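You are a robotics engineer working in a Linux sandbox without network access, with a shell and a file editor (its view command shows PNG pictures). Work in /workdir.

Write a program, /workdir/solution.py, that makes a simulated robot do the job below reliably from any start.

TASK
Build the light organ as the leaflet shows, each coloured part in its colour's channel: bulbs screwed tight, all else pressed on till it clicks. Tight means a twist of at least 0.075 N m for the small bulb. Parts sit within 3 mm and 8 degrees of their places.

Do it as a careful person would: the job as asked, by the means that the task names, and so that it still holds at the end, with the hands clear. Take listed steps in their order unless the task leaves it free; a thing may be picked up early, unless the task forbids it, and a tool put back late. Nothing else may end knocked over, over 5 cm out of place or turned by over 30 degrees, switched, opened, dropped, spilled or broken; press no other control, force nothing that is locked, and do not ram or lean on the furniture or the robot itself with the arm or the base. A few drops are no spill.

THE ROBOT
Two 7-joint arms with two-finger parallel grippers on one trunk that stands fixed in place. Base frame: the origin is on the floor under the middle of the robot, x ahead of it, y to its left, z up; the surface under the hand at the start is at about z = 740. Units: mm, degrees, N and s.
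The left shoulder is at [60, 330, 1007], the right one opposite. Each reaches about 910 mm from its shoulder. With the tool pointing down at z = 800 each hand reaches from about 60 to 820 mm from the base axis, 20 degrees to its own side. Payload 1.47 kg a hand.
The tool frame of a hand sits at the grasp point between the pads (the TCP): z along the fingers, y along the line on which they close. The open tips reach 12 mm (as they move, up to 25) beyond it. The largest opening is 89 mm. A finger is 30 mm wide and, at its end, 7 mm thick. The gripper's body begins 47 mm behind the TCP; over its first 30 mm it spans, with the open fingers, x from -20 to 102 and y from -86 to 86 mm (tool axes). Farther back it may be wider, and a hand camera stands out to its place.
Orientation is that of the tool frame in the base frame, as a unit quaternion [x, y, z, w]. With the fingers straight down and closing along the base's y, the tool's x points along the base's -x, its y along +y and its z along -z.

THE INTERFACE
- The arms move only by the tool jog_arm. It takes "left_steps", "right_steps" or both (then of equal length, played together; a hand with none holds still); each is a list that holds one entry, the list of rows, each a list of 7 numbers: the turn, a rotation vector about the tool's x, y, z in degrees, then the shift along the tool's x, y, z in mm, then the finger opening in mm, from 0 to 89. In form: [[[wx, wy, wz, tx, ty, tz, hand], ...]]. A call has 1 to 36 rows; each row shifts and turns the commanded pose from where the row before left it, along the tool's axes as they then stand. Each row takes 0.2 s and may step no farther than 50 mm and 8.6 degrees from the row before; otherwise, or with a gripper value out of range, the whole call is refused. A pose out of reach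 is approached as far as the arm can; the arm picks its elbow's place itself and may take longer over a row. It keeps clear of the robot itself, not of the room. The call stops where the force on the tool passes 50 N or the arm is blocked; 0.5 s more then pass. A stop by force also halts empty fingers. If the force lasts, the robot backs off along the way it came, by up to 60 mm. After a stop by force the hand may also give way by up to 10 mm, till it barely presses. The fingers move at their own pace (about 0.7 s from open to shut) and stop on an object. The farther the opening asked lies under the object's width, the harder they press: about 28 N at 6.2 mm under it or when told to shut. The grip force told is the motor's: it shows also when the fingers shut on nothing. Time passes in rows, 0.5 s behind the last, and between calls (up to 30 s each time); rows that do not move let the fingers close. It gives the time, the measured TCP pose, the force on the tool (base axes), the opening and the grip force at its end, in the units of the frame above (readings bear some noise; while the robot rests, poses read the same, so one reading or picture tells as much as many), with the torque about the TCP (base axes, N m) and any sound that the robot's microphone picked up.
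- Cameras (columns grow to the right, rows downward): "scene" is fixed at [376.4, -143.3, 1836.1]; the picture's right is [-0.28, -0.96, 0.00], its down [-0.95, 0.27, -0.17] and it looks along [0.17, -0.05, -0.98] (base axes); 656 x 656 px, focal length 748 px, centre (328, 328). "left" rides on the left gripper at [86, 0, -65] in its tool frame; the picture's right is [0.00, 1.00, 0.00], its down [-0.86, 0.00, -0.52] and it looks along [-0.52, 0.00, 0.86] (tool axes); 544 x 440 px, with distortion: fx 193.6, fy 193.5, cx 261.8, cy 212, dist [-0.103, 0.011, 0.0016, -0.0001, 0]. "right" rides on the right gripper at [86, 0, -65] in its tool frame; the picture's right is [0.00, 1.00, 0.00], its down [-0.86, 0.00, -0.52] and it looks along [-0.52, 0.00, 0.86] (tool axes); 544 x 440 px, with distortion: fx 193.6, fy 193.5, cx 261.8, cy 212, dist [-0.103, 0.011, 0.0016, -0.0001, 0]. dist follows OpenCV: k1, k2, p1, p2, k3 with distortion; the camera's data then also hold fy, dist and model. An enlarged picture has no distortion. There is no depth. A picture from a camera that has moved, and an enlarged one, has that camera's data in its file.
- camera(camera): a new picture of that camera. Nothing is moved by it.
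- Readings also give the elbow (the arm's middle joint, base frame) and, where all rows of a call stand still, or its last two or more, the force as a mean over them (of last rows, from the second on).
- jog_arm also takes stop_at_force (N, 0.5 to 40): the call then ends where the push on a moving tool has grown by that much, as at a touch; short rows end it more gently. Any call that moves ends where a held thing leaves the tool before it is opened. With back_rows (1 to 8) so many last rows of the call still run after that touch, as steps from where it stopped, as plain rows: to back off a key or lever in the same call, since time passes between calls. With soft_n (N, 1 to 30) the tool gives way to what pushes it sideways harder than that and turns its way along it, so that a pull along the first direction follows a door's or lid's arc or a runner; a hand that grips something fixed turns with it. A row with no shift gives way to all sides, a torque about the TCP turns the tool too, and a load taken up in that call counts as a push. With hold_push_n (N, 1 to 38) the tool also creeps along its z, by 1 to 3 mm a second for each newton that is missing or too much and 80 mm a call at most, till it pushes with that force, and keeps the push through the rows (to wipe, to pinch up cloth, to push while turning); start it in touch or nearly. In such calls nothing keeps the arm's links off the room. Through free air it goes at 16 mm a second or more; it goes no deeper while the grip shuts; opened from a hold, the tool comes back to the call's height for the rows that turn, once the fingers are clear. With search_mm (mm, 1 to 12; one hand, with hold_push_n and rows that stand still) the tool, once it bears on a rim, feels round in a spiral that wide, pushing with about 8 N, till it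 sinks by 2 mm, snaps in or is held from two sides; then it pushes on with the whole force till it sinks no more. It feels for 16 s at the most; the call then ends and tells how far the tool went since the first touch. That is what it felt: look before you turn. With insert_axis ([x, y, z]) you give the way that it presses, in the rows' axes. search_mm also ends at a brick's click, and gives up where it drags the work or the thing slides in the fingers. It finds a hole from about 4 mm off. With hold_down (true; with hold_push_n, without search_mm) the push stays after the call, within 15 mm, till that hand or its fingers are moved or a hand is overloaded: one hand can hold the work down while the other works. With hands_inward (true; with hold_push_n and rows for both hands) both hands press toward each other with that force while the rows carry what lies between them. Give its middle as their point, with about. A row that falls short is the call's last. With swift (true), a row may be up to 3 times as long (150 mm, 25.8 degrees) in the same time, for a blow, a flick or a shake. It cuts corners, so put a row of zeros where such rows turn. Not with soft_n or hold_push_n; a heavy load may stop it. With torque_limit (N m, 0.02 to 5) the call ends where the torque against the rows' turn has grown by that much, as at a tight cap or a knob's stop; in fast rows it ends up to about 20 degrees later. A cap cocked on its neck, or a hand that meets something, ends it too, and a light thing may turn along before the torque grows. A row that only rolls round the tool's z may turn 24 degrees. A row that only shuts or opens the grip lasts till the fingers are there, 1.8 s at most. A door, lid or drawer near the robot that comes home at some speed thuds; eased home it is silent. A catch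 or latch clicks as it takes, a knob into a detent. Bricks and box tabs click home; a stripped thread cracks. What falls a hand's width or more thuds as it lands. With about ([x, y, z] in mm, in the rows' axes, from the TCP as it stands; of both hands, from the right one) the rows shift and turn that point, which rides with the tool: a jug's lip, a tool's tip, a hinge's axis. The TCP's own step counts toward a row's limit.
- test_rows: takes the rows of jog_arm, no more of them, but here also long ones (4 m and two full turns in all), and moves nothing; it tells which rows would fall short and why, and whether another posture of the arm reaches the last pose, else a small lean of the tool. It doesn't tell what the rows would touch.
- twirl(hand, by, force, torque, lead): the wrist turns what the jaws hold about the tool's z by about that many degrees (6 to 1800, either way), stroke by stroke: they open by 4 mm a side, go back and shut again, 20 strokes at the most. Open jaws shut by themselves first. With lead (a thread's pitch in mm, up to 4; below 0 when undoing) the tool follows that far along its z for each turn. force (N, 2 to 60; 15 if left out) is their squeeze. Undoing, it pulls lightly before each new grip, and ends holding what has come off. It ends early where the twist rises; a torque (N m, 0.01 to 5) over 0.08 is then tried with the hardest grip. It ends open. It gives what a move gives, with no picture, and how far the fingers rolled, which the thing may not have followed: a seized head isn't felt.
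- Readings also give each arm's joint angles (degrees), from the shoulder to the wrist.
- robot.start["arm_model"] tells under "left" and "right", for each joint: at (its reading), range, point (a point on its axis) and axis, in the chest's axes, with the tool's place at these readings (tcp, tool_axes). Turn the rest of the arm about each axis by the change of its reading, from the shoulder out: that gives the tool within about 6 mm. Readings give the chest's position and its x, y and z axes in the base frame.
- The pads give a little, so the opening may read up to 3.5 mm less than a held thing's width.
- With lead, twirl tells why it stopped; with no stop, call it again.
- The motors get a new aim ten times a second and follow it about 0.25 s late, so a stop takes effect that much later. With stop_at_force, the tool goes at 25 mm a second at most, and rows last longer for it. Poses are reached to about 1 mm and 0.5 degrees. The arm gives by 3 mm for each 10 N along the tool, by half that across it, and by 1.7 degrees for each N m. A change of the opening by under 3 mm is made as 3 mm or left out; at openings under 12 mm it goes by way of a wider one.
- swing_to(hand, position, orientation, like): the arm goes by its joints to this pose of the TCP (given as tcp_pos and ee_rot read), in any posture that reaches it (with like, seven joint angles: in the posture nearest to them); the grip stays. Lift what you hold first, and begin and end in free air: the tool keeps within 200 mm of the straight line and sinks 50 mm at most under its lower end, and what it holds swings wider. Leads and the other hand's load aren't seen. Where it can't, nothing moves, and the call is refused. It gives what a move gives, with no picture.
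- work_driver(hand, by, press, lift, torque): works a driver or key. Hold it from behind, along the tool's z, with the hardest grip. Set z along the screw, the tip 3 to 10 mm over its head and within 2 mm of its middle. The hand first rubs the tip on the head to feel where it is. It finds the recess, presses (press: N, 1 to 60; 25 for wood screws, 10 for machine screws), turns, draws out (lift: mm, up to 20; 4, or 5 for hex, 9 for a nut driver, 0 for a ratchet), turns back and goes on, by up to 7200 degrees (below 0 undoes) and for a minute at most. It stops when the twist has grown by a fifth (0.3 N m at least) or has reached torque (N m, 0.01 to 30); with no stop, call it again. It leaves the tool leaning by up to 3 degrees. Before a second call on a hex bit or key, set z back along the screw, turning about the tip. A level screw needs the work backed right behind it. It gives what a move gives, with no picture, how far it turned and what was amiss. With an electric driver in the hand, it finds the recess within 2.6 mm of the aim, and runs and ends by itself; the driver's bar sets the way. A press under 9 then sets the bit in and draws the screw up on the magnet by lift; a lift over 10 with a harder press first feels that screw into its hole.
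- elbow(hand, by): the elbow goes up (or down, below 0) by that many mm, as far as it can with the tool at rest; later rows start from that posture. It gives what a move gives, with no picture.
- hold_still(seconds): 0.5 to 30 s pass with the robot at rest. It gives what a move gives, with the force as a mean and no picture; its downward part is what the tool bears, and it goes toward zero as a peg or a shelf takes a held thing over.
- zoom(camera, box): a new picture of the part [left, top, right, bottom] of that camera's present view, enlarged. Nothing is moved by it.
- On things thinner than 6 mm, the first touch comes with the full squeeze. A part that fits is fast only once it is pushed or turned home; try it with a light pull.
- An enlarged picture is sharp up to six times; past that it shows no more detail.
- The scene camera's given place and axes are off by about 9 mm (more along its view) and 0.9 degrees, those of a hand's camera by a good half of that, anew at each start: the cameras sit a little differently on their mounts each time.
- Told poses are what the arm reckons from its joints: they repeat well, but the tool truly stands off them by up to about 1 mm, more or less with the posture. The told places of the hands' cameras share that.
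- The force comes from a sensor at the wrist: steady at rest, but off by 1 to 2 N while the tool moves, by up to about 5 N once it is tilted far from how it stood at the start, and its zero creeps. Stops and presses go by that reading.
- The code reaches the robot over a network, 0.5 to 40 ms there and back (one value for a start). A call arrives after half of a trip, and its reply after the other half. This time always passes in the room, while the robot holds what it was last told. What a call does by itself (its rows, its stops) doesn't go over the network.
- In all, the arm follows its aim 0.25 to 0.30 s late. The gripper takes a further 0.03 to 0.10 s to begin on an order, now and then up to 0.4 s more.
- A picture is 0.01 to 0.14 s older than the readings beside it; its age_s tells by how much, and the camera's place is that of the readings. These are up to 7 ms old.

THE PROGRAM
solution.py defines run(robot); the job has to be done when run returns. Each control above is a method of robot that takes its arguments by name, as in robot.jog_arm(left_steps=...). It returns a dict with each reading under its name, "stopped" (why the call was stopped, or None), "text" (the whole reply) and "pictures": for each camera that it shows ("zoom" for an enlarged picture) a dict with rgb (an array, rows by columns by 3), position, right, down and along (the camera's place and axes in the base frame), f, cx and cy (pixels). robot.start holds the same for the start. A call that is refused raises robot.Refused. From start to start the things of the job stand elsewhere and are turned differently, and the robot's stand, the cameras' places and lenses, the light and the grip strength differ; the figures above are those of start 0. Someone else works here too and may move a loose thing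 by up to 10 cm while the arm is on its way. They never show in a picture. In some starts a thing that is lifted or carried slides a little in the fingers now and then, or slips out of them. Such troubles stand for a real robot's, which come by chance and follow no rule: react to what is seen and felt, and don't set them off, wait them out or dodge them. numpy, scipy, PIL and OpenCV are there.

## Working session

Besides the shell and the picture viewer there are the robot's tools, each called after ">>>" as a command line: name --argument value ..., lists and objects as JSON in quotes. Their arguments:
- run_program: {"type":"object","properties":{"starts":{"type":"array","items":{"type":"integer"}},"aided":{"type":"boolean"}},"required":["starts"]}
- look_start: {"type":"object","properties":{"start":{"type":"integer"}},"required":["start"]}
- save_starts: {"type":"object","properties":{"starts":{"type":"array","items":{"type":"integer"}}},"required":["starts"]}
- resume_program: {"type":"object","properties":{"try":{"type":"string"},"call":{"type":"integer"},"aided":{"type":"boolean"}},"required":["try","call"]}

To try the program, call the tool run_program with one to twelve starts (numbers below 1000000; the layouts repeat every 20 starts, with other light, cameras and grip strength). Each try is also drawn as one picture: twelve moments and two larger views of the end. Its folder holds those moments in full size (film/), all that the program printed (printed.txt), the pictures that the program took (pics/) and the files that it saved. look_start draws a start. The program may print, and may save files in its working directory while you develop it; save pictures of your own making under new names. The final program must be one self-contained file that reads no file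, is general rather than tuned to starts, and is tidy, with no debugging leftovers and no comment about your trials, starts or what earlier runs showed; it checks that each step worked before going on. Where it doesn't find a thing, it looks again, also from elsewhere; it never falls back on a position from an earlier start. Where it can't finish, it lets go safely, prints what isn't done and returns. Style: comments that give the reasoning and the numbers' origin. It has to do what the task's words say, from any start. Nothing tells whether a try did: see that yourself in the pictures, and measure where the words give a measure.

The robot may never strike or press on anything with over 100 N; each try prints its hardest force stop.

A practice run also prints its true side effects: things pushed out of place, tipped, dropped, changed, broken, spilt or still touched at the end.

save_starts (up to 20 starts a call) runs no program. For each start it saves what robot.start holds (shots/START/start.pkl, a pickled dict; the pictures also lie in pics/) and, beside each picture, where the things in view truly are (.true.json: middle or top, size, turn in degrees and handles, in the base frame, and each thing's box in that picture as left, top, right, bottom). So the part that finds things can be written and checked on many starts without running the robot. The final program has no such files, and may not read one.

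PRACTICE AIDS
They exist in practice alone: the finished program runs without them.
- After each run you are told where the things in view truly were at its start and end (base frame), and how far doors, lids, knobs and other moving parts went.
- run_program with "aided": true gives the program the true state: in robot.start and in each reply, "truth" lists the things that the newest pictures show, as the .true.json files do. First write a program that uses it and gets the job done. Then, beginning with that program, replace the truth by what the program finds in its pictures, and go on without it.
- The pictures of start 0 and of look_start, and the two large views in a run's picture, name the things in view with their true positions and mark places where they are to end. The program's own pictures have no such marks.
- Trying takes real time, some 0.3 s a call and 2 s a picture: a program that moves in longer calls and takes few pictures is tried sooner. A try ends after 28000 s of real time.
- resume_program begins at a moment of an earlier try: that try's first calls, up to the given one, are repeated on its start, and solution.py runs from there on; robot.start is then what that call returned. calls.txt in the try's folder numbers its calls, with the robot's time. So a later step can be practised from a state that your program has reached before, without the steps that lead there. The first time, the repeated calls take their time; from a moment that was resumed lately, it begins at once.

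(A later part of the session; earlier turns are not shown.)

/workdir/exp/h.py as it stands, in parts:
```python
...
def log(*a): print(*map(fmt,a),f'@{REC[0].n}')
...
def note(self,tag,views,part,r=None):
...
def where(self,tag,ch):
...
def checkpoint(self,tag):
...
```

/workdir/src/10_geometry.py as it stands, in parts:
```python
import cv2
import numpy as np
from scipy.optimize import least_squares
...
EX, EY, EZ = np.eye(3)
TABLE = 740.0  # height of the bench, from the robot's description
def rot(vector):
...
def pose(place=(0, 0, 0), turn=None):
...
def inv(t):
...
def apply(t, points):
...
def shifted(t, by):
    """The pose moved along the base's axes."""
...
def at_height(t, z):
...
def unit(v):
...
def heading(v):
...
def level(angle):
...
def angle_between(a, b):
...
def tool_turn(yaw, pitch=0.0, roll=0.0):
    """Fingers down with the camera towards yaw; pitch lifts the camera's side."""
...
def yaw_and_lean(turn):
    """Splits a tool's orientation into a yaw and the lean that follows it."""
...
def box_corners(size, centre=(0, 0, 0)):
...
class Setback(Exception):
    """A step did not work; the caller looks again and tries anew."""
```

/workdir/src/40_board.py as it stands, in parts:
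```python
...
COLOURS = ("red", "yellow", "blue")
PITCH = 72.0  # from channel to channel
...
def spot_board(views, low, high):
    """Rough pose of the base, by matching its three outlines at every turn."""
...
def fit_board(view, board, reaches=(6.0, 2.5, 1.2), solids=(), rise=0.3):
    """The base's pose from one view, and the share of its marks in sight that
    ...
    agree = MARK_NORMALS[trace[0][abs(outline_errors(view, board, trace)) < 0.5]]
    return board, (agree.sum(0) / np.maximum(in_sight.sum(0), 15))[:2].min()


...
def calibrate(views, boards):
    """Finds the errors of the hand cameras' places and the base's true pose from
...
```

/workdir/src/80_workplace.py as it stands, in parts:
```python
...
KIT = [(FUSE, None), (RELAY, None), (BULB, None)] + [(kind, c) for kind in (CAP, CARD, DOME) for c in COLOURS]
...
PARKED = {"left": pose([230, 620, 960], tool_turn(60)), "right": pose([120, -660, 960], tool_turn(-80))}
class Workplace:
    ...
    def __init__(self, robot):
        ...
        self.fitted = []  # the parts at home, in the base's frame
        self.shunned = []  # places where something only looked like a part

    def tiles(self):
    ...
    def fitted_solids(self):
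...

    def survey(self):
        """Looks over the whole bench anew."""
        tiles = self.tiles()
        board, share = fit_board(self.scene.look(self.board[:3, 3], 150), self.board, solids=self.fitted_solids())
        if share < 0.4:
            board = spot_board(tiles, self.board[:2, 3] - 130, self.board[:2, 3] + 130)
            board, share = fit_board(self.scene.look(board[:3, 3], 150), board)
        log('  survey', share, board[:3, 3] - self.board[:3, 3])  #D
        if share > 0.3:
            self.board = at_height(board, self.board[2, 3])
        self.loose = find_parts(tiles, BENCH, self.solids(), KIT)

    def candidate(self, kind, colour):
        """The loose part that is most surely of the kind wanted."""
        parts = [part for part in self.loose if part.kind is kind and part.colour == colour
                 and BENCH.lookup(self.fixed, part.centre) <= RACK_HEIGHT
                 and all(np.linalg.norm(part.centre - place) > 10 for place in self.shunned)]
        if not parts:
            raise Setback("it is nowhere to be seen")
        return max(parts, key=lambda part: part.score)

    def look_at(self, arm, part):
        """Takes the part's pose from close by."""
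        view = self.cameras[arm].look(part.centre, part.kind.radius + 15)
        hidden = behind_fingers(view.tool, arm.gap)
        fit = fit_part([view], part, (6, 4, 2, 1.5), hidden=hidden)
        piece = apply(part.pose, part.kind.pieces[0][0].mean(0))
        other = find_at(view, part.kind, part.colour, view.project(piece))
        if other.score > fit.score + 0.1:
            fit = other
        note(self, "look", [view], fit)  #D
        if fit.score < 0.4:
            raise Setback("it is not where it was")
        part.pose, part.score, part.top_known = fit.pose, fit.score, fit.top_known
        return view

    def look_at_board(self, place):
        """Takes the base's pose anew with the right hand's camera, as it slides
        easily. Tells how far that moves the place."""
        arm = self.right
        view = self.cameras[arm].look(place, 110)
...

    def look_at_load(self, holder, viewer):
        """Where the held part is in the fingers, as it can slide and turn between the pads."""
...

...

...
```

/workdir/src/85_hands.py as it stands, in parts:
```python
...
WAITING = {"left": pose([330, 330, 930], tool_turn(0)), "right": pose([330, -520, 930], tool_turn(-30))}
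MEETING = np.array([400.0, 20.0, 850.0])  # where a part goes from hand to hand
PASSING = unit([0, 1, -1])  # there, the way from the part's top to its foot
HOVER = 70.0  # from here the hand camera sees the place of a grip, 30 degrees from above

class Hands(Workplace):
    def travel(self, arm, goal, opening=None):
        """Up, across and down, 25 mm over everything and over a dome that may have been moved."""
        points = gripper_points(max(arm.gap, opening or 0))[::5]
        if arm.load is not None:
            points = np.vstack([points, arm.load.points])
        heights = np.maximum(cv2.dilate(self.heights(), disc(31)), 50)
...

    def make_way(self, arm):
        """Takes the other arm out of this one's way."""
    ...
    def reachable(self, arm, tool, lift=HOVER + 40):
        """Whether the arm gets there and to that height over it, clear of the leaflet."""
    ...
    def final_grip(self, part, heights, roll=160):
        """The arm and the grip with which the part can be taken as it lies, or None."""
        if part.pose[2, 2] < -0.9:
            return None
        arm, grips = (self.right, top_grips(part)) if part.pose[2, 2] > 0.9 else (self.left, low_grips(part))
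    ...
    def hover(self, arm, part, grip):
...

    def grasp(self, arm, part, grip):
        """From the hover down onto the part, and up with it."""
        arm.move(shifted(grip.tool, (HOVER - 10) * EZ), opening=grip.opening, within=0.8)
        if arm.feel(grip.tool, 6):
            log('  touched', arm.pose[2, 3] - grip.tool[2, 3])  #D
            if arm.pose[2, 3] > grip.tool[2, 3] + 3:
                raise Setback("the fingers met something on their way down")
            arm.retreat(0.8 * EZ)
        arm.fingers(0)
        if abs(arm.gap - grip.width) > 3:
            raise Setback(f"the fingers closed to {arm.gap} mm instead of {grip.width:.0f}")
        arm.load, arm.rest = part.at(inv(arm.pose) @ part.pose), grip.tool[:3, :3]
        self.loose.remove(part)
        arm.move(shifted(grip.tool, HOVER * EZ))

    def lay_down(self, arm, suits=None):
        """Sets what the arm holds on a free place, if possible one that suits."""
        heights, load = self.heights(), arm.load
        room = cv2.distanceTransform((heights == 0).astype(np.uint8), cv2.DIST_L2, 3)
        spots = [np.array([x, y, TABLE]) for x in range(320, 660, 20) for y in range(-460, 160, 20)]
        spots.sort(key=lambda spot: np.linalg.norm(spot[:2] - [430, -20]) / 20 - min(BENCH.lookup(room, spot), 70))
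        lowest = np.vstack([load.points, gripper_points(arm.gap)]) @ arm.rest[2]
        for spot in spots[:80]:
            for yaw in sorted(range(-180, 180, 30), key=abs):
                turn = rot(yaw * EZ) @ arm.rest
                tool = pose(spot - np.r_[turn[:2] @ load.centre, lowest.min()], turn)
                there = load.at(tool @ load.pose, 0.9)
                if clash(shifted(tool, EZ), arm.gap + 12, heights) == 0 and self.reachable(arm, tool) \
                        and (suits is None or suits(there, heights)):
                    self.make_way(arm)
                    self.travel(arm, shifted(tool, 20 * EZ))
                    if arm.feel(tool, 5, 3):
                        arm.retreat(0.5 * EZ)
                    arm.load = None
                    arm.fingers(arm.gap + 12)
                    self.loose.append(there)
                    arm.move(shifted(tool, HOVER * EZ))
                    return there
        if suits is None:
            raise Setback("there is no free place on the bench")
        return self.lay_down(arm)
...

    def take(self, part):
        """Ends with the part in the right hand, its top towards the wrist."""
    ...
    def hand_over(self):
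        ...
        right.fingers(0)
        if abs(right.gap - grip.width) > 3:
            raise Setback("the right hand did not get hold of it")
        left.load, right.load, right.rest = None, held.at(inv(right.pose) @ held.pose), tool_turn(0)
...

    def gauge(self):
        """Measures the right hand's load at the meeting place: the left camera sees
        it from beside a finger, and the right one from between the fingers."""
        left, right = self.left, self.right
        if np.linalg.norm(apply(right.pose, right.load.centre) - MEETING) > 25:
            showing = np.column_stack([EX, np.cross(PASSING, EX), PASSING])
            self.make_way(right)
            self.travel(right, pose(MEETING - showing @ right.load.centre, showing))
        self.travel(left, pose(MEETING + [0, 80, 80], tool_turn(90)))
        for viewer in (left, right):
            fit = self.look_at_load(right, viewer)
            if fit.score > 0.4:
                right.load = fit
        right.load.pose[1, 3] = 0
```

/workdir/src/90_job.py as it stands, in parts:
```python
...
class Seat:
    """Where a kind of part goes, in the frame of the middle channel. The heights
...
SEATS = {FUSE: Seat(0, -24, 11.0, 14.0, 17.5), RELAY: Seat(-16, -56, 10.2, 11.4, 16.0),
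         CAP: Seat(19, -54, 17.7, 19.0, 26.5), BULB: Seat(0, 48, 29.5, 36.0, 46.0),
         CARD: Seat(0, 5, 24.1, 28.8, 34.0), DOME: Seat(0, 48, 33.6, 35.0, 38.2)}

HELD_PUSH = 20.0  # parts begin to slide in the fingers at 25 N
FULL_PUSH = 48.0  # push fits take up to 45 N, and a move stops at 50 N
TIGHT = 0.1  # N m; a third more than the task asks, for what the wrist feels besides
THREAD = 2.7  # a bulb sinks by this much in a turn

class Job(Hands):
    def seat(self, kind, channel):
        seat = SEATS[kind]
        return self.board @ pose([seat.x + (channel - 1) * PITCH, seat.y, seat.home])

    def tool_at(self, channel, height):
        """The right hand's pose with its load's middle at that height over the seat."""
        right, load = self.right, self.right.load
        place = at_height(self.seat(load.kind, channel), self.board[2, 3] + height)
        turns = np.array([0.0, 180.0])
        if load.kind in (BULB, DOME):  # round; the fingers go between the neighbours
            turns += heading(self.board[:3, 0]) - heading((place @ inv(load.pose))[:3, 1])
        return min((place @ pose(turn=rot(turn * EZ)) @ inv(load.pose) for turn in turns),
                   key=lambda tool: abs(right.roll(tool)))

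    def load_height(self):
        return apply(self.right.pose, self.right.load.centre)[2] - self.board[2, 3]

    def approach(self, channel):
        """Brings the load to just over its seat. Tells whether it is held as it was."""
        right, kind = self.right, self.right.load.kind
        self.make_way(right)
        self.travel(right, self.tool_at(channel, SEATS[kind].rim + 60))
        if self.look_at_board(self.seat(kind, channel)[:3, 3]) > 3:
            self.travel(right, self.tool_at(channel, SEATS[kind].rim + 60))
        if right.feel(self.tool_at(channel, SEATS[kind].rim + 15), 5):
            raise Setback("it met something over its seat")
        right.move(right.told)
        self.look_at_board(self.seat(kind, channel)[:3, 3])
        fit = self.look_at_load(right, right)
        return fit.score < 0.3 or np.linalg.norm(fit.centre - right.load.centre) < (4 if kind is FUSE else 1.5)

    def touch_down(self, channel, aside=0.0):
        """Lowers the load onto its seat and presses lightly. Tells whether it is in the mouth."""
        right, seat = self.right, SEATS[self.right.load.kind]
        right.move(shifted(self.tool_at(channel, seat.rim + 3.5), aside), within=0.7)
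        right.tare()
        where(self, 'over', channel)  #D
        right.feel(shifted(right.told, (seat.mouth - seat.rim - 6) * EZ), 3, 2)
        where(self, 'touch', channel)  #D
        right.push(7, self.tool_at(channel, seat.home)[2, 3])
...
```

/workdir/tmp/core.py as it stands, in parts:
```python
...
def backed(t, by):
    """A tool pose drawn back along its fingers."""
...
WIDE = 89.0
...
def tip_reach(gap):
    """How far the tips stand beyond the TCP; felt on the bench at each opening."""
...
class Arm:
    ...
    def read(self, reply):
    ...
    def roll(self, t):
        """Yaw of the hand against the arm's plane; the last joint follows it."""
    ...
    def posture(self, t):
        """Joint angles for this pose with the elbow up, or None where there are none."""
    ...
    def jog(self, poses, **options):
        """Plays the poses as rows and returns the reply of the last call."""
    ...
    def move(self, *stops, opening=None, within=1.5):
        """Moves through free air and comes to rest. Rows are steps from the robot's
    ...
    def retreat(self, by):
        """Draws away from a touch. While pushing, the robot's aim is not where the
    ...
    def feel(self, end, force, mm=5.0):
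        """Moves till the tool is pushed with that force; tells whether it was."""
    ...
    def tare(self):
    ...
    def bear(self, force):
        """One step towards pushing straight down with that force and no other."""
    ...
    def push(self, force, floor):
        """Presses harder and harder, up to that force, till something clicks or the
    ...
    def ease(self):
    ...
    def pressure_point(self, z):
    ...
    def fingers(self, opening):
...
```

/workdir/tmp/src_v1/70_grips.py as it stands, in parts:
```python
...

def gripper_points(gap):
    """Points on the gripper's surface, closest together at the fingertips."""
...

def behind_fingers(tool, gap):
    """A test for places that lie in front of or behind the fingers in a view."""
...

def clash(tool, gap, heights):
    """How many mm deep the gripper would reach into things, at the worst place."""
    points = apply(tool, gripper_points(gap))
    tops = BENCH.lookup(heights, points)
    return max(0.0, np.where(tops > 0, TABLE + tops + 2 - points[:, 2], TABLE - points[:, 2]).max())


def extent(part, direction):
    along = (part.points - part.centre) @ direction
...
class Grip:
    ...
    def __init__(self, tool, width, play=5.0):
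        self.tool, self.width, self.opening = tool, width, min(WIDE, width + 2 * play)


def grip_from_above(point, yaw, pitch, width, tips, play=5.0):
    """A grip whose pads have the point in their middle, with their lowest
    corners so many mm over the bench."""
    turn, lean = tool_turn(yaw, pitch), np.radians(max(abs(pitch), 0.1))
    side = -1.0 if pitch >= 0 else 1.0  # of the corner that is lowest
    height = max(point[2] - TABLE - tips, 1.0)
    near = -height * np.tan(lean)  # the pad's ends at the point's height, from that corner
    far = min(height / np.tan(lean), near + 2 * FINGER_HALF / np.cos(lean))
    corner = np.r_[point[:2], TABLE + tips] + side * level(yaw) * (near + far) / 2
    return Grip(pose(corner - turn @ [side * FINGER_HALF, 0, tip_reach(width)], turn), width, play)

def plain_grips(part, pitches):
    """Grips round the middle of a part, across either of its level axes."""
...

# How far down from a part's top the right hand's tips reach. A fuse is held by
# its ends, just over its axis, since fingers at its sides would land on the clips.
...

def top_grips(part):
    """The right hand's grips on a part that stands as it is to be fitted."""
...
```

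View /workdir/tmp/a.png

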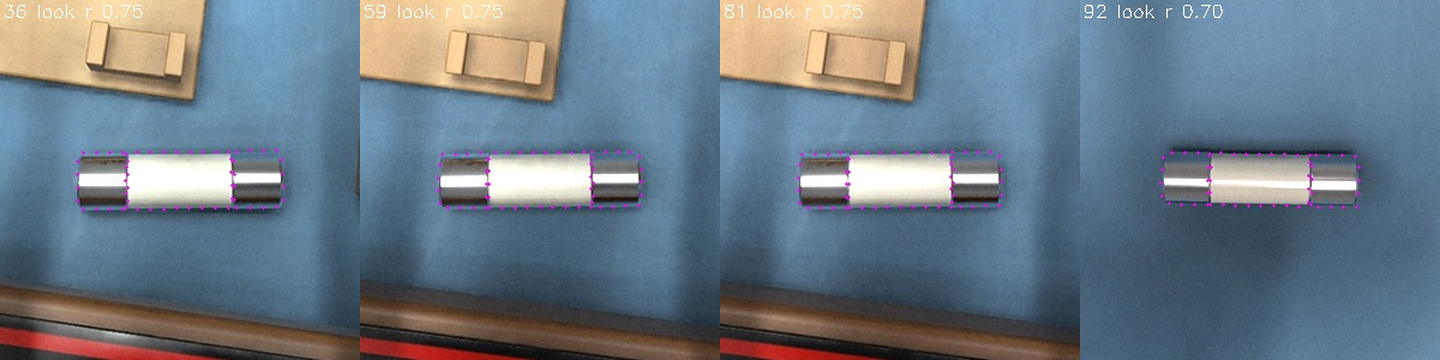

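```bash
cd /workdir && cp -r src tmp/src_v2 && python3 - <<'E'
import re
def sub(f,a,b,n=1):
    s=open(f).read(); assert s.count(a)>=1,(f,a); open(f,'w').write(s.replace(a,b,n))
def between(f,a,b,new):
    s=open(f).read(); i=s.index(a); j=s.index(b,i) if b else len(s); open(f,'w').write(s[:i]+new+s[j:])

sub('src/10_geometry.py','import cv2\n','from functools import lru_cache\nfrom itertools import product\n\nimport cv2\n')

f='src/70_grips.py'
between(f,'def gripper_points','def behind_fingers','''@lru_cache(maxsize=200)
def gripper_points(gap):
    """Points on the gripper's surface, closest together at the fingertips."""
    points = []
    for low, high in gripper_boxes(gap):
        spacing = 3.5 if high[2] > -30 else 10.0
        axes = [np.linspace(a, b, int((b - a) / spacing) + 2) for a, b in zip(low, high)]
        cloud = np.stack(np.meshgrid(*axes), -1).reshape(-1, 3)
        points.append(cloud[((cloud == low) | (cloud == high)).any(1)])
    return np.vstack(points)


''')
between(f,'def clash','def extent','''def clash(tool, gap, heights):
    """How many of the gripper's points would be in the bench, or less than 2 mm over a thing."""
    points = apply(tool, gripper_points(round(gap)))
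    tops = BENCH.lookup(heights, points)
    return int((points[:, 2] < TABLE + np.where(tops > 0, tops + 2, 0)).sum())


''')
between(f,'def plain_grips','# How far down','''def any_grips(part):
    """All ways of taking a part from above, the plainest first, each with its
    awkwardness. To keep clear of things or within reach, the hand may lean,
    open less wide, take the part by one end, or come in askew and let the
    fingers square it up."""
    ways = []
    for k in np.flatnonzero(abs(part.pose[2, :3]) < 0.7):
        axis = unit(part.pose[:3, k] * [1, 1, 0])
        low, high = extent(part, axis)
        width = np.ptp(extent(part, np.cross(EZ, axis)))
        # A card's contact edge is thinner than the gap under the fingertips.
        thin_edge = part.kind is CARD and k != 2
        ends = [high] if part.kind is CARD and k == 2 else [low, high]
        places = [(0, 0, 0.0)] + [(0, skew, abs(skew) / 8) for skew in (-35, -20, 20, 35)] \\
            + [(end + np.sign(end) * beyond, 0, cost) for end in ends for beyond, cost in ((-6, 1.0), (7, 2.5))]
        for (shift, skew, cost), back, pitch, play in product(
                places, (0, 180), (0, 10, -10, 20, -20, 30, -30, 40, 50), (5.0, 2.5)):
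            if low <= shift <= high or pitch == 0:
                ways.append((cost + abs(pitch) / 20 + width / 40 + (5 - play) / 2 + 6 * thin_edge,
                             shift * axis, heading(axis) + skew + back, skew, pitch, play))
    tips = max(1.5, part.centre[2] - TABLE - 12)
    for cost, shift, yaw, skew, pitch, play in sorted(ways, key=lambda way: way[0]):
        across = level(yaw + 90)
        low, high = extent(part, across)
        if high - low + 2 * play <= WIDE:
            grip = grip_from_above(part.centre + shift + across * (low + high) / 2, yaw, pitch, high - low, tips, play)
            grip.skew, grip.exact = skew, False
            yield cost, grip


''')
sub(f,'''        self.tool, self.width, self.opening = tool, width, min(WIDE, width + 2 * play)
''','''        self.tool, self.width, self.opening = tool, width, min(WIDE, width + 2 * play)
        self.skew = 0.0  # by how much the closing fingers will turn the part
        self.exact = True  # whether the part has to be held just so

    def holds(self, gap):
        """Whether the fingers have closed on the part; the pads give by up to 3.5 mm."""
        return (self.width - 3.5 if self.exact else 4) < gap < self.width + 3

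    def resembles(self, other):
        off = inv(self.tool) @ other.tool
        return np.linalg.norm(off[:3, 3]) < 6 and abs(off[1, 1]) > 0.95 and off[2, 2] > 0.95
''')

f='src/40_board.py'
sub(f,'np.maximum(in_sight.sum(0), 15)','np.maximum(in_sight.sum(0), 10)')

f='src/80_workplace.py'
sub(f,"        self.shunned = []  # places where something only looked like a part\n",
"        self.doubts = []  # places where taking a part has failed\n")
between(f,'    def survey','    def look_at(self','''    def survey(self):
        """Looks over the whole bench anew."""
        tiles = self.tiles()
        board, share = fit_board(self.scene.look(self.board[:3, 3], 150), self.board, solids=self.fitted_solids())
        if share < 0.4:
            board = spot_board(tiles, self.board[:2, 3] - 130, self.board[:2, 3] + 130)
            board, share = fit_board(self.scene.look(board[:3, 3], 150), board, solids=self.fitted_solids())
        log('  survey', share, board[:3, 3] - self.board[:3, 3])  #D
        if share > 0.3:
            self.board = at_height(board, self.board[2, 3])
        self.loose = find_parts(tiles, BENCH, self.solids(), KIT)

    def sweep(self, wanted):
        """Looks straight down on the bench with the hand cameras, for a part that
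        is hidden from the scene camera or out of its view."""
        views, (left, top), (right, bottom) = [], self.cameras[self.left].size * 0.3, self.cameras[self.left].size * 0.7
        for arm, rows in ((self.right, (-690, -490, -290)), (self.left, (-100, 80))):
            for y, x in product(rows, (330, 530, 730)):
                places = [viewing_pose(np.array([x, y, TABLE]), tool_turn(0, pitch), 380) for pitch in (31, 45, 60)]
                for t in [t for t in places if arm.posture(t) is not None][:1]:
                    arm.swing(t)
                    views.append(self.cameras[arm].zoom([left, top, right, bottom]))
            arm.swing(PARKED[arm.name])
        found = find_parts(views, BENCH, self.solids(), [wanted])
        self.loose += [part for part in found if not any(overlap(part, other) and other.kind is part.kind
                                                         for other in self.loose)]

    def trust(self, part):
        """A part's score, less for each failure to take one from its place."""
        return part.score - 0.15 * sum(np.linalg.norm(part.centre - place) < 12 for place in self.doubts)

    def candidate(self, kind, colour):
        """The loose part that is most surely of the kind wanted."""
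        def seen():  # the leaflet's pictures look like parts, too
            return [part for part in self.loose if part.kind is kind and part.colour == colour
                    and BENCH.lookup(self.fixed, part.centre) <= RACK_HEIGHT]

        if max(map(self.trust, seen()), default=0) < 0.3:
            self.sweep((kind, colour))
        log('  candidates', *[f'{p.centre[0]:.0f},{p.centre[1]:.0f}:{self.trust(p):.2f}' for p in seen()])  #D
        if not seen():
            raise Setback("it is nowhere to be seen")
        return max(seen(), key=self.trust)

''')
between(f,'    def look_at_board','    def look_at_load','''    def look_at_board(self, place, search=False):
        """Takes the base's pose anew with the right hand's camera, as it slides
        easily. Tells whether the picture showed it clearly."""
        arm = self.right
        view = self.cameras[arm].look(place, 230 if search else 110)
        solids = [apply(view.tool, box_corners(high - low, (high + low) / 2)) for low, high in gripper_boxes(arm.gap)[3:]]
        if arm.load is not None:
            solids.append(apply(view.tool, arm.load.points))
        if search:
            self.board = at_height(spot_board([view], self.board[:2, 3] - 130, self.board[:2, 3] + 130), self.board[2, 3])
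        solids += self.fitted_solids()
        board, share = fit_board(view, self.board, solids=solids)
        if share < 0.6:
            board, share = max((board, share), fit_board(view, self.board, (14, 6, 2.5, 1.2), solids), key=lambda fit: fit[1])
        log('  board', share, self.board[:3, :3].T @ (apply(board @ inv(self.board), place) - place), heading(board[:3, 0]) - heading(self.board[:3, 0]))  #D
        if share > 0.45:
            self.board = at_height(board, self.board[2, 3])
        return share > 0.45

''')

f='src/85_hands.py'
sub(f,'''class Hands(Workplace):
''','''class Hands(Workplace):
    def __init__(self, robot):
        super().__init__(robot)
        self.failed = []  # grips that did not work

''')
sub(f,"gripper_points(max(arm.gap, opening or 0))[::5]","gripper_points(round(max(arm.gap, opening or 0)))[::5]")
sub(f,'''            if abs(arm.roll(grip.tool)) < roll and clash(grip.tool, grip.opening, heights) == 0 \\
                    and self.reachable(arm, grip.tool):
                return arm, grip
        return None
''','''            if abs(arm.roll(grip.tool)) < roll and not clash(grip.tool, grip.opening, heights) \\
                    and not any(map(grip.resembles, self.failed)) and self.reachable(arm, grip.tool):
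                return arm, grip
        return None

    def any_grip(self, part, arms):
        """The arm and the grip that best get the part out of where it lies."""
        heights, best = self.heights(part), (np.inf, None, None)
        for cost, grip in any_grips(part):
            if cost > best[0]:
                break
            cost += 2 * np.sqrt(clash(grip.tool, grip.opening, heights)) + 4 * sum(map(grip.resembles, self.failed))
            if upside_down(part) and grip.tool[2, 0] < 0.6:  # it takes a leaning hand to tip it over
                cost += 8
            for arm in arms:
                total = cost + abs(arm.roll(grip.tool)) / 500
                if total < best[0] and self.reachable(arm, grip.tool):
                    best = (total, arm, grip)
        if best[1] is None:
            raise Setback("it is out of reach")
        return best[1:]
''')
sub(f,"if part.pose[2, 2] < -0.9:\n            return None","if upside_down(part):\n            return None")
between(f,'    def grasp','    def take(self','''    def grasp(self, arm, part, grip):
        """From the hover down onto the part, and up with it."""
        arm.move(shifted(grip.tool, (HOVER - 10) * EZ), opening=grip.opening, within=0.8)
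        self.failed.append(grip)
        if arm.feel(grip.tool, 6):
            log('  touched', arm.pose[2, 3] - grip.tool[2, 3])  #D
            tips = apply(arm.pose, gripper_points(round(grip.opening)))[:, 2].min()
            if arm.pose[2, 3] > grip.tool[2, 3] + 3 and (grip.exact or tips > part.points[:, 2].max() - 4):
                raise Setback("the fingers met something on their way down")
            arm.retreat(0.8 * EZ)
        arm.fingers(0)
        if not grip.holds(arm.gap):
            raise Setback(f"the fingers closed to {arm.gap} mm instead of {grip.width:.0f}")
        self.failed.pop()
        self.loose.remove(part)
        arm.load = part.at(inv(arm.pose) @ pose(part.centre, rot(grip.skew * EZ) @ part.pose[:3, :3]))
        arm.rest = grip.tool[:3, :3]
        arm.move(shifted(grip.tool, HOVER * EZ))

    def lay_down(self, arm, suits=None):
        """Sets what the arm holds on a free place, if possible one that suits."""
        heights, load = self.heights(), arm.load
        room = cv2.distanceTransform((heights == 0).astype(np.uint8), cv2.DIST_L2, 3)
        spots = [np.array([x, y, TABLE]) for x in range(320, 660, 20) for y in range(-460, 160, 20)]
        spots.sort(key=lambda spot: np.linalg.norm(spot[:2] - [430, -20]) / 20 - min(BENCH.lookup(room, spot), 70))
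        lowest = np.vstack([load.points, gripper_points(round(arm.gap))]) @ arm.rest[2]
        for spot, yaw in product(spots[:80], sorted(range(-180, 180, 30), key=abs)):
            turn = rot(yaw * EZ) @ arm.rest
            tool = pose(spot - np.r_[turn[:2] @ load.centre, lowest.min()], turn)
            there = load.at(tool @ load.pose, 0.9)
            if not clash(shifted(tool, EZ), arm.gap + 12, heights) and self.reachable(arm, tool) \\
                    and (suits is None or suits(there, heights)):
                self.make_way(arm)
                self.travel(arm, shifted(tool, HOVER * EZ))
                touched = arm.feel(shifted(tool, 8 * EZ), 5) or arm.feel(tool, 5, 3)
                if touched:
                    arm.retreat(0.5 * EZ)
                arm.load = None
                arm.fingers(arm.gap + 12)
                self.loose.append(there)
                arm.move(shifted(tool, HOVER * EZ))
                return there
        if suits is None:
            raise Setback("there is no free place on the bench")
        return self.lay_down(arm)

    def fetch(self, part):
        """Takes a part that lies too far away, hemmed in or badly turned with any
        grip, and lays it in the middle, where both hands can get at it."""
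        arm, grip = self.any_grip(part, self.arms)
        for _ in range(2):
            self.hover(arm, part, grip)
            grip = self.any_grip(part, [arm])[1]
            if np.allclose(grip.tool[:3, :3], arm.told[:3, :3], atol=0.3):
                break
        else:
            self.travel(arm, shifted(grip.tool, HOVER * EZ))
        log('  fetch', arm.name, angle_between(grip.tool[:3, 2], -EZ), 'skew', grip.skew, 'play', (grip.opening - grip.width) / 2, 'clash', clash(grip.tool, grip.opening, self.heights(part)))  #D
        self.grasp(arm, part, grip)
        if upside_down(part) and grip.tool[2, 0] > 0.6:
            arm.rest = arm.rest @ rot(-75 * EY)
            arm.load.top_known = part.kind is DOME
        return self.lay_down(arm, lambda there, heights: not there.top_known or self.final_grip(there, heights, 120))

''')
sub(f,"        if abs(right.gap - grip.width) > 3:\n","        if not grip.holds(right.gap):\n")
between(f,'    def gauge',None,'''    def gauge(self):
        """Measures the right hand's load at the meeting place, where the left camera
        sees it from beside a finger. Gives what the right camera makes of it then."""
        left, right = self.left, self.right
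        if np.linalg.norm(apply(right.pose, right.load.centre) - MEETING) > 25:
            showing = np.column_stack([EX, np.cross(PASSING, EX), PASSING])
            self.make_way(right)
            self.travel(right, pose(MEETING - showing @ right.load.centre, showing))
        self.travel(left, pose(MEETING + [0, 80, 80], tool_turn(90)))
        fit = self.look_at_load(right, left)
        if fit.score < 0.4:
            raise Setback("it is not in the fingers as it should be")
        right.load = fit
        right.load.pose[1, 3] = 0
        return self.look_at_load(right, right)


''')
sub('src/70_grips.py','def top_grips','''def upside_down(part):
    return part.top_known and part.pose[2, 2] < -0.9


def top_grips''')

f='src/90_job.py'
between(f,'SEATS = ','HELD_PUSH','''SEATS = {FUSE: Seat(0, -24, 11.0, 15.8, 18.4), RELAY: Seat(-16, -56, 10.2, 11.8, 17.5),
         CAP: Seat(19, -54, 17.7, 19.3, 27.5), BULB: Seat(0, 48, 29.5, 36.3, 46.5),
         CARD: Seat(0, 5, 24.1, 29.2, 34.0), DOME: Seat(0, 48, 33.6, 34.5, 38.4)}

''')
between(f,'class Job',None,'''class Job(Hands):
    def __init__(self, robot):
        super().__init__(robot)
        self.misses = []  # for each part so far: what its aim hangs on, and by how much it was off
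        self.done = []  # pairs of a kind and a channel

    def seat(self, kind, channel):
        seat = SEATS[kind]
        return self.board @ pose([seat.x + (channel - 1) * PITCH, seat.y, seat.home])

    def aim_terms(self, tool):
        """The aim is off by a millimetre or two: partly along the tool's x, from
        the gauging of the load, and partly along the bench, from the arm's sag."""
        return np.column_stack([tool[:2, 0] * (self.right.load.kind is not FUSE), np.eye(2)])

    def note_miss(self, channel):
        """The seat has drawn the load into place, which shows the error of the aim."""
        right = self.right
        miss = apply(right.pose, right.load.centre) - self.seat(right.load.kind, channel)[:3, 3]
        self.misses.append(np.column_stack([self.aim_terms(right.pose), np.clip(miss[:2], -3, 3)]))

    def tool_at(self, channel, height):
        """The right hand's pose with its load's middle at that height over the seat."""
        right, load = self.right, self.right.load
        place = at_height(self.seat(load.kind, channel), self.board[2, 3] + height)
        turns = np.array([0.0, 180.0])
        if load.kind in (BULB, DOME):  # round; the fingers go between the neighbours
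            turns += heading(self.board[:3, 0]) - heading((place @ inv(load.pose))[:3, 1])
        tool = min((place @ pose(turn=rot(turn * EZ)) @ inv(load.pose) for turn in turns),
                   key=lambda tool: abs(right.roll(tool)))
        rows = np.vstack([np.eye(3, 4) * 0.7] + self.misses)  # the first three keep the estimate modest
        error = np.linalg.lstsq(rows[:, :3], rows[:, 3], rcond=None)[0]
        return shifted(tool, np.r_[self.aim_terms(tool) @ error, 0])

    def load_height(self):
        return apply(self.right.pose, self.right.load.centre)[2] - self.board[2, 3]

    def approach(self, channel):
        """Brings the load to just over its seat, looking at the base on the way."""
        right, kind = self.right, self.right.load.kind
        self.make_way(right)
        self.travel(right, self.tool_at(channel, SEATS[kind].rim + 60))
        if not self.look_at_board(self.seat(kind, channel)[:3, 3]):
            self.travel(right, self.tool_at(1, 220))
            if not self.look_at_board(self.board[:3, 3], search=True):
                raise Setback("the base is not where it was")
        if right.miss(self.tool_at(channel, SEATS[kind].rim + 60)) > 5:
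            self.travel(right, self.tool_at(channel, SEATS[kind].rim + 60))
        if right.feel(self.tool_at(channel, SEATS[kind].rim + 15), 5):
            raise Setback("it met something over its seat")
        right.move(right.told)
        self.look_at_board(self.seat(kind, channel)[:3, 3])

    def touch_down(self, channel, aside=0.0):
        """Lowers the load onto its seat and presses lightly. Tells whether it is in the mouth."""
        right, seat = self.right, SEATS[self.right.load.kind]
        right.move(shifted(self.tool_at(channel, seat.rim + 3.5), aside), within=0.7)
        right.tare()
        where(self, 'over', channel)  #D
        right.feel(shifted(right.told, (seat.mouth - seat.rim - 6) * EZ), 3, 2)
        right.push(7, self.tool_at(channel, seat.home)[2, 3])
        where(self, 'light', channel)  #D
        return self.in_mouth()

    def in_mouth(self):
        seat = SEATS[self.right.load.kind]
        return self.right.clicked or self.load_height() < min((seat.mouth + seat.rim) / 2, seat.mouth + 3)

    def enter(self, channel):
        """Sets the load into the mouth of its seat; tells whether it went in."""
        right = self.right
        right.clicked = False
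        if self.touch_down(channel):
            return True
        if right.load.kind is not FUSE:
            right.ease()
            right.jog([right.told] * 3, hold_push_n=10, search_mm=3.5)
            right.jog([right.told] * 3)
            where(self, 'search', channel)  #D
            return self.in_mouth()
        # The clips lead a fuse in sideways, but it can land on an end plate. The
        # push then acts at that end, and it is set down again towards the other.
        along, aside = self.board[:3, 0], 0.0
        for _ in range(6):
            end = (right.pressure_point(self.board[2, 3] + 12) - apply(right.pose, right.load.centre)) @ along
            log('   end', end)  #D
            aside -= 0.7 * np.sign(end)
            right.ease()
            right.retreat(4 * EZ)
            if self.touch_down(channel, aside * along):
                return True
        return False

    def insert(self, channel):
        """Gets the load into its seat's mouth. If it has slid in the fingers on
        the way there, or does not go in, it is measured anew."""
        right = self.right
        fuse = right.load.kind is FUSE  # held by its ends, it is hidden from the left camera
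        for _ in range(1 if fuse else 3):
            before = right.load if fuse else self.gauge()
            self.approach(channel)
            now = self.look_at_load(right, right)
            if min(now.score, before.score if not fuse else 1) < 0.3 or np.linalg.norm(now.centre - before.centre) < (4 if fuse else 1.5):
                if self.enter(channel):
                    return
                right.ease()
                right.retreat(40 * EZ)
            log('  AGAIN')  #D
        raise Setback("it does not go into its seat")

    def let_go(self, channel):
        """Opens the fingers round the load in its seat. Gives the grip that held it."""
        right = self.right
        right.ease()
        where(self, f'held {right.clicked}', channel)  #D
        self.note_miss(channel)
        grip, right.load = Grip(right.pose, right.gap, 4), None
        right.fingers(grip.opening)
        return grip

    def press(self, part, force):
        """Presses on the part's top with the shut fingertips. Tells how far it then is from home."""
        right = self.right
        yaw = yaw_and_lean(right.told[:3, :3])[0]
        top = pose(np.r_[part.centre[:2], part.points[:, 2].max() + tip_reach(0)], tool_turn(yaw))
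        right.fingers(0)
        right.move(shifted(top, 16 * EZ))
        right.tare()
        right.feel(shifted(top, -4 * EZ), 2, 2)
        before = right.pose[2, 3] - top[2, 3]  #D
        got = 0  #D
        if force and not right.clicked:
            got = right.push(force, top[2, 3] - 3)
            if not right.clicked and got > force - 3:
                right.bear(force + 8)
        height = right.pose[2, 3] - top[2, 3]
        log('   press', before, '->', height, 'at', got, right.clicked)  #D
        right.ease()
        right.retreat(40 * EZ)
        return height

    def screw_in(self, part):
        """Turns the bulb that stands in its socket till it is tight. Tells whether it is."""
        right, tight = self.right, False
        for _ in range(4):
            reply = right.twirl(by=1800, force=20, torque=TIGHT, lead=THREAD)
            log('   twirl', reply.get("fingers rolled"), reply["stopped"], reply.get("heard"))  #D
            tight = "twist" in str(reply["stopped"])
            if tight:
                break
        right.retreat(45 * EZ)
        return abs(self.press(part, 0)) < 2.2 and tight

    def press_home(self, part):
        """Tells whether the part has clicked and stands at its proper height."""
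        self.right.retreat(45 * EZ)
        return abs(self.press(part, FULL_PUSH)) < 2.2 and self.right.clicked

    def take_back(self, load, grip):
        """Takes a part that is not surely home by its top again and pulls lightly.
        If it is fast, it is left there; else it comes out in the fingers."""
        right = self.right
        right.move(shifted(grip.tool, 30 * EZ), opening=grip.opening + 4)
        if right.feel(grip.tool, 4):
            right.retreat(EZ)
        if load.kind is BULB:
            right.twirl(by=-1500, force=30, lead=-THREAD)
        right.tare()
        right.fingers(0)
        if not grip.holds(right.gap):
            raise Setback("it has fallen out of its seat")
        right.load = load
        for _ in range(5):  # the weakest push fit holds 5 N; the arm gives 1 mm for 3 N
            right.jog([shifted(right.told, 0.7 * EZ)] * 3)
            log('   pull', right.force - right.free_force)  #D
            if (right.force - right.free_force)[2] < -2.5:
                right.ease()
                right.load = None
                right.fingers(grip.opening)
                right.retreat(45 * EZ)
                return
        right.retreat(45 * EZ)
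        raise Setback("it did not go home")

    def fit(self, kind, channel):
        """Takes a part of that kind and fits it in the channel."""
        right = self.right
        part = self.candidate(kind, None if (kind, None) in KIT else COLOURS[channel])
        self.doubts.append(part.centre.copy())
        self.take(part)
        self.doubts.pop()
        self.insert(channel)
        load, part = right.load, right.load.at(self.seat(kind, channel))
        if kind not in (FUSE, BULB):
            right.push(HELD_PUSH, self.tool_at(channel, SEATS[kind].home - 2)[2, 3])
        grip = self.let_go(channel)
        if not (self.screw_in(part) if kind is BULB else self.press_home(part)):
            log('  NOT HOME')  #D
            self.take_back(load, grip)
        note(self, "done", [self.cameras[right].look(part.centre, kind.radius + 15)], part)  #D
        self.fitted.append(part.at(inv(self.board) @ part.pose))
        self.done.append((kind, channel))
        self.failed.clear()

    def clear_hands(self):
        """Draws both hands back from whatever they touch, and lays down what they hold."""
        for arm in self.arms:
            arm.told = arm.pose
            arm.jog([arm.told] * 4)  # fingers that have lost their load go on closing
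            if arm.gap < 3:
                arm.load = None
        for arm in self.arms[::-1]:
            if arm.load is None:
                arm.fingers(max(arm.opening, arm.gap + 8))
            arm.retreat(-50 * arm.told[:3, 2])
        for arm in self.arms:
            if arm.load is not None:
                self.lay_down(arm)
            if arm.told[2, 3] < WAITING[arm.name][2, 3]:
                self.travel(arm, WAITING[arm.name])

    def recover(self):
        """After a setback: hands clear and empty, and a fresh look at the bench."""
        for _ in range(4):
            try:
                self.clear_hands()
                self.survey()
                return
            except Setback as why:
                log('  SETBACK in recover', why)  #D
        raise Setback("the hands do not get clear")

    def build(self):
        if self.board is None:
            self.calibrate()
        for kind, channel in product(SEATS, range(3)):
            for _ in range(6):
                if (kind, channel) in self.done:
                    break
                checkpoint(self, f'{kind.name} {channel}')  #D
                try:
                    self.fit(kind, channel)
                except Setback as why:
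                    log('  SETBACK', why)  #D
                    self.recover()
        self.tiles()


def run(robot):
    Job(robot).build()
''')
E
python3 build.py exp/h.py exp/full.py; cat tmp/t8.py
```

```text
from off import *
ims=[]
for S in STARTS:
    cams,views,b,truth,arms=load_cal(S)
    tiles=[v for t,v in views if t.startswith('tile')] or [v for t,v in views if v.camera.name=='scene' and t!='sboard']
    solids=[apply(b,p) for p in [box_corners((*BOARD_SIZE,BOARD_TOP),(0,0,-11))]+FITTINGS]
    parts=find_parts(tiles,BENCH,solids,KIT)
    h=fixtures(tiles,solids+[p.points for p in parts])
    rgb=BENCH.mosaic(tiles,TABLE)[0]*0.8
    rgb[...,0]+=np.where(h>27,60+(h//40%2)*60,0); rgb[...,1]+=np.where((h>0)&(h<=27),70,0)
    for p in parts: cv2.circle(rgb,tuple(int(x) for x in BENCH.cells(p.centre)),12,(255,255,0),2)
    ims.append(cv2.resize(rgb[::-1,::-1],None,fx=0.33,fy=0.33,interpolation=cv2.INTER_AREA)); print(S,len(parts),end='; ')
save(tile(ims,4),'a.png')
```

```bash
cd /workdir/tmp && cat off.py | head -40; cat > t12.py <<'E'
from off import *
import core,time
core.log=lambda *a:None
for S in STARTS:
    cams,views,b,truth,arms=load_cal(S)
    tiles=[v for t,v in views if t.startswith('tile')] or [v for t,v in views if v.camera.name=='scene' and t!='sboard']
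    j=Job.__new__(Job); j.board=b; j.fitted=[]; j.failed=[]; j.doubts=[]
    j.left,j.right=j.arms=(arms['left'],arms['right']) if isinstance(arms,dict) else tuple(arms)
    j.loose=find_parts(tiles,BENCH,j.solids(),KIT); j.fixed=fixtures(tiles,j.solids()+[p.points for p in j.loose])
    out=[];t0=time.time()
    for kind,col in KIT:
        c=sorted([p for p in j.loose if p.kind is kind and p.colour==col and BENCH.lookup(j.fixed,p.centre)<=RACK_HEIGHT],key=lambda p:-p.score)
        n=1 if col else 3
        if len(c)!=n: out.append(f'{col} {kind.name}: '+' '.join(f'({p.centre[0]:.0f},{p.centre[1]:.0f}){p.score:.2f}' for p in c[:n+2]))
        for p in c[:n]:
            try:
                a,g=j.any_grip(p,j.arms); k=clash(g.tool,g.opening,j.heights(p))
                if k or g.skew: out.append(f'  GRIP {p} {p.centre.round()} {a.name} lean {angle_between(g.tool[:3,2],-EZ):.0f} skew {g.skew} clash {k}')
            except Setback as e: out.append(f'  UNREACH {p} {p.centre.round()}')
    print(S,f'{time.time()-t0:.1f}s'); print('\n'.join('   '+o for o in out))
E
python3 t12.py
```

```text
import sys,pickle,json,time
sys.path.insert(0,'/workdir/tmp')
from core import *
from PIL import Image
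class FakeRobot:
    def __init__(s,start): s.start=start
def load(S,run='007'):
    st=pickle.load(open(f'/workdir/shots/{S%20}/start.pkl','rb'))
    r=FakeRobot(st); L,R=Arm(r,'left'),Arm(r,'right')
    cams={'scene':Camera(r,'scene'),'left':Camera(r,'left',L),'right':Camera(r,'right',R)}
    pics,b,el,er=pickle.load(open(f'/workdir/runs/{run}_start{S}/pics.pkl','rb'))
    cams['left'].error=el; cams['right'].error=er
    views=[(tag,View(p,cams[c],None if c=='scene' else camera_frame(p)@inv(cams[c].mount))) for tag,c,p in pics]
    truth={}
    for c in ('scene','left','right'):
        for t in json.load(open(f'/workdir/shots/{S%20}/pics/000_{c}.true.json'))['things']: truth[(t['name'],tuple(t['centre']))]=t
    return cams,views,b,list(truth.values()),(L,R)
def save(rgb,name,flip=False):
    a=np.clip(rgb,0,255).astype(np.uint8)
    if flip: a=a[::-1,::-1]
    Image.fromarray(a).save('/workdir/tmp/'+name)
def scene_cal(cams,views,b):
    v=[v for t,v in views if t=='sboard'][0]
    b0,sh=fit_board(v,spot_board([v],b[:2,3]-40,b[:2,3]+40))
    return v,b0,sh
STARTS=[0,1,2,3,4,5,6,7,9,12,13,18]
def load_cal(S):
    cams,views,b,truth,arms=load(S)
    v,b0,sh=scene_cal(cams,views,b)
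    cams['scene'].error=inv(v.told)@b@inv(b0)@v.told
    e,tr=fit_camera(v,b); cams['scene'].error=e
    return cams,views,b,truth,arms
def crop(views,c,r,n=160):
    best=None
    for v in views:
        p=v.project(np.array(c,float)); m=np.minimum(p,v.size-p).min()
        if best is None or m>best[0]: best=(m,v,p)
    m,v,p=best
    k=r/v.mm_per_pixel(np.array(c,float))
    u=np.linspace(-k,k,n); P=np.stack(np.meshgrid(u,u),-1)+p
0 2.2s
   None relay: (461,-52)0.96 (385,81)0.92 (769,52)0.85 (187,-535)0.40
   yellow fader cap: (475,-494)0.78 (541,249)0.54 (541,193)0.46
1 2.3s
   None fuse: (397,-384)0.67 (599,-82)0.66 (466,14)0.62 (878,83)0.39 (1045,-596)0.37
   None relay: (457,-229)0.95 (702,-362)0.84 (571,-26)0.77 (188,-634)0.46
   None bulb: (765,-371)0.81 (510,-52)0.79 (737,-19)0.60 (837,103)0.42
   yellow fader cap: (490,-600)0.84 (540,148)0.48 (600,36)0.39
2 2.4s
     GRIP fuse [ 604. -107.  745.] right lean 10 skew 0 clash 9
   yellow fader cap: (768,-324)0.84 (542,249)0.58 (542,193)0.48
3 2.3s
     UNREACH red fader cap [ 870. -506.  747.]
4 3.7s
   yellow fader cap: (472,-576)0.78 (601,136)0.54 (541,136)0.54
5 2.5s
   None fuse: (774,-70)0.66 (546,55)0.63 (713,-29)0.58 (502,327)0.37
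   yellow fader cap: (688,-310)0.78 (600,138)0.55 (540,138)0.54
6 3.0s
   yellow fader cap: (407,-485)0.84 (540,250)0.51 (601,137)0.47
     GRIP yellow filter card [ 768. -376.  745.] right lean 0 skew 35 clash 0
7 2.4s
   yellow fader cap: (453,-432)0.67 (601,137)0.54 (541,194)0.54
9 3.2s
   yellow fader cap: (442,-382)0.76 (601,138)0.60 (541,138)0.60
12 2.1s
   None fuse: (555,64)0.65 (339,-51)0.58 (476,-76)0.54 (649,153)0.35
   yellow fader cap: (740,-459)0.79 (540,84)0.47 (600,84)0.46
13 2.4s
   None fuse: (451,-110)0.65 (531,-43)0.61 (778,-2)0.57 (1035,-533)0.36
   yellow fader cap: (752,-241)0.78 (542,197)0.52 (542,142)0.46
     GRIP red dome [ 816. -577.  765.] right lean 40 skew -20 clash 0
18 1.9s
   yellow fader cap: (694,-656)0.88 (539,88)0.54 (600,89)0.52
```

```bash
cd /workdir && cat > tmp/t9.py <<'E'
exec(open('/workdir/tmp/st.py').read())
job=state('014_start3',411); p=job.candidate(CAP,'red'); job.failed=[]
h=job.heights(p); a=job.right
for c,g in any_grips(p):
    y,l=yaw_and_lean(g.tool[:3,:3]); ok=[a.posture(shifted(g.tool,u*EZ)) is not None for u in (0,70,110)]
    if any(ok) and g.opening-g.width>6: 
        pts=apply(g.tool,gripper_points(WIDE)[::3]); near=np.max([BENCH.lookup(job.fixed,pts+18*level(x)) for x in (0,90,-90)],0)
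        bad=(near>26)&(TABLE+near>pts[:,2]+15)
        print(round(c,1),round(y),round(np.linalg.norm(l)),g.skew,round(a.roll(g.tool)),ok,clash(g.tool,g.opening,h),bad.sum(),round(np.linalg.norm(backed(g.tool,247)[:3,3]-a.shoulder)))
E
python3 tmp/t9.py | sort -k8 -n | head -50
```

```text
Traceback (most recent call last):
  File "/workdir/tmp/t9.py", line 2, in <module>
    job=state('014_start3',411); p=job.candidate(CAP,'red'); job.failed=[]
                                   ~~~~~~~~~~~~~^^^^^^^^^^^
  File "<string>", line 1238, in candidate
  File "<string>", line 1230, in trust
AttributeError: 'Job' object has no attribute 'doubts'
```

```bash
cd /workdir && sed -i "s/job=state('014_start3',411);/job=state('014_start3',411); job.doubts=[];/" tmp/t9.py && python3 tmp/t9.py | sort -k9 -n | head -50
```

```text
  candidates 870,-505:0.88 @0
5.0 24 40 -20 44 [True, True, True] 0 103 704
5.5 24 50 -20 46 [True, True, True] 0 91 683
7.4 9 50 -35 27 [True, True, True] 0 128 653
6.9 9 40 -35 26 [True, True, True] 2 137 679
7.2 -11 50 35 1 [False, True, True] 27 206 636
6.7 -11 40 35 1 [True, True, True] 40 212 666
6.2 -11 30 35 1 [True, True, True] 52 220 703
5.4 -26 50 20 -19 [True, True, True] 73 226 644
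4.9 -26 40 20 -18 [True, True, True] 80 234 672
4.4 154 30 20 163 [True, True, True] 91 242 707
4.4 -26 30 20 -17 [True, True, True] 93 242 707
2.4 -46 40 0 -42 [True, True, True] 165 272 701
3.4 -46 40 0 -42 [True, True, True] 169 271 698
3.4 -46 40 0 -42 [True, True, True] 171 269 704
2.9 -46 50 0 -44 [True, True, True] 173 271 679
3.9 -46 50 0 -44 [True, True, True] 187 268 677
3.9 -46 50 0 -44 [True, True, True] 188 271 682
```

```bash
cd /workdir && python3 - <<'E'
s=open('tmp/t9.py').read()
s=s[:s.index("        pts=")]+'''        r=[]
        for gap,m in ((45,18),(45,12),(45,8),(30,12),(30,8)):
            pts=apply(g.tool,gripper_points(gap)[::3]); near=np.max([BENCH.lookup(job.fixed,pts+m*level(x)) for x in (0,90,-90)],0)
            r.append(int(((near>26)&(TABLE+near>pts[:,2]+m*0.8)).sum()))
        k=clash(g.tool,g.opening,h)
        if k<30: print(round(c,1),round(y),round(np.linalg.norm(l)),g.skew,round(a.roll(g.tool)),ok,k,r)
'''
open('tmp/t9.py','w').write(s)
E
python3 tmp/t9.py; cd tmp; python3 - <<'E'
from off import *
ims=[]
for S,c in ((9,(601,138)),(9,(442,-382)),(7,(453,-432)),(7,(601,137)),(2,(542,249)),(2,(768,-324))):
    cams,views,b,truth,arms=load_cal(S)
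    tiles=[v for t,v in views if t.startswith('tile')] or [v for t,v in views if v.camera.name=='scene' and t!='sboard']
    g=Grid((c[0]-25,c[1]-25),(c[0]+25,c[1]+25),0.25); rgb=g.mosaic(tiles,TABLE+10)[0]; ims.append(rgb)
    m=tone(rgb,'yellow')>0.4; print(S,c,np.percentile(rgb[m][:,0],[25,50,75,90]).round(),np.median(rgb[m],0).round())
save(np.hstack(ims),'a.png')
E
```

```text
  candidates 870,-505:0.88 @0
5.0 24 40 -20 44 [True, True, True] 0 [69, 22, 4, 0, 0]
5.5 24 50 -20 46 [True, True, True] 0 [61, 15, 2, 0, 0]
6.9 9 40 -35 26 [True, True, True] 2 [96, 50, 14, 6, 5]
7.2 -11 50 35 1 [False, True, True] 27 [131, 80, 67, 32, 16]
7.4 9 50 -35 27 [True, True, True] 0 [86, 39, 7, 3, 0]
9 (601, 138) [120. 122. 125. 126.] [122.  98.  48.]
9 (442, -382) [184. 194. 195. 196.] [194. 152.  62.]
7 (453, -432) [195. 207. 208. 209.] [207. 157.  44.]
7 (601, 137) [129. 132. 136. 138.] [132. 108.  54.]
2 (542, 249) [115. 118. 120. 121.] [118.  94.  46.]
2 (768, -324) [124. 206. 210. 211.] [206. 155.  31.]
```

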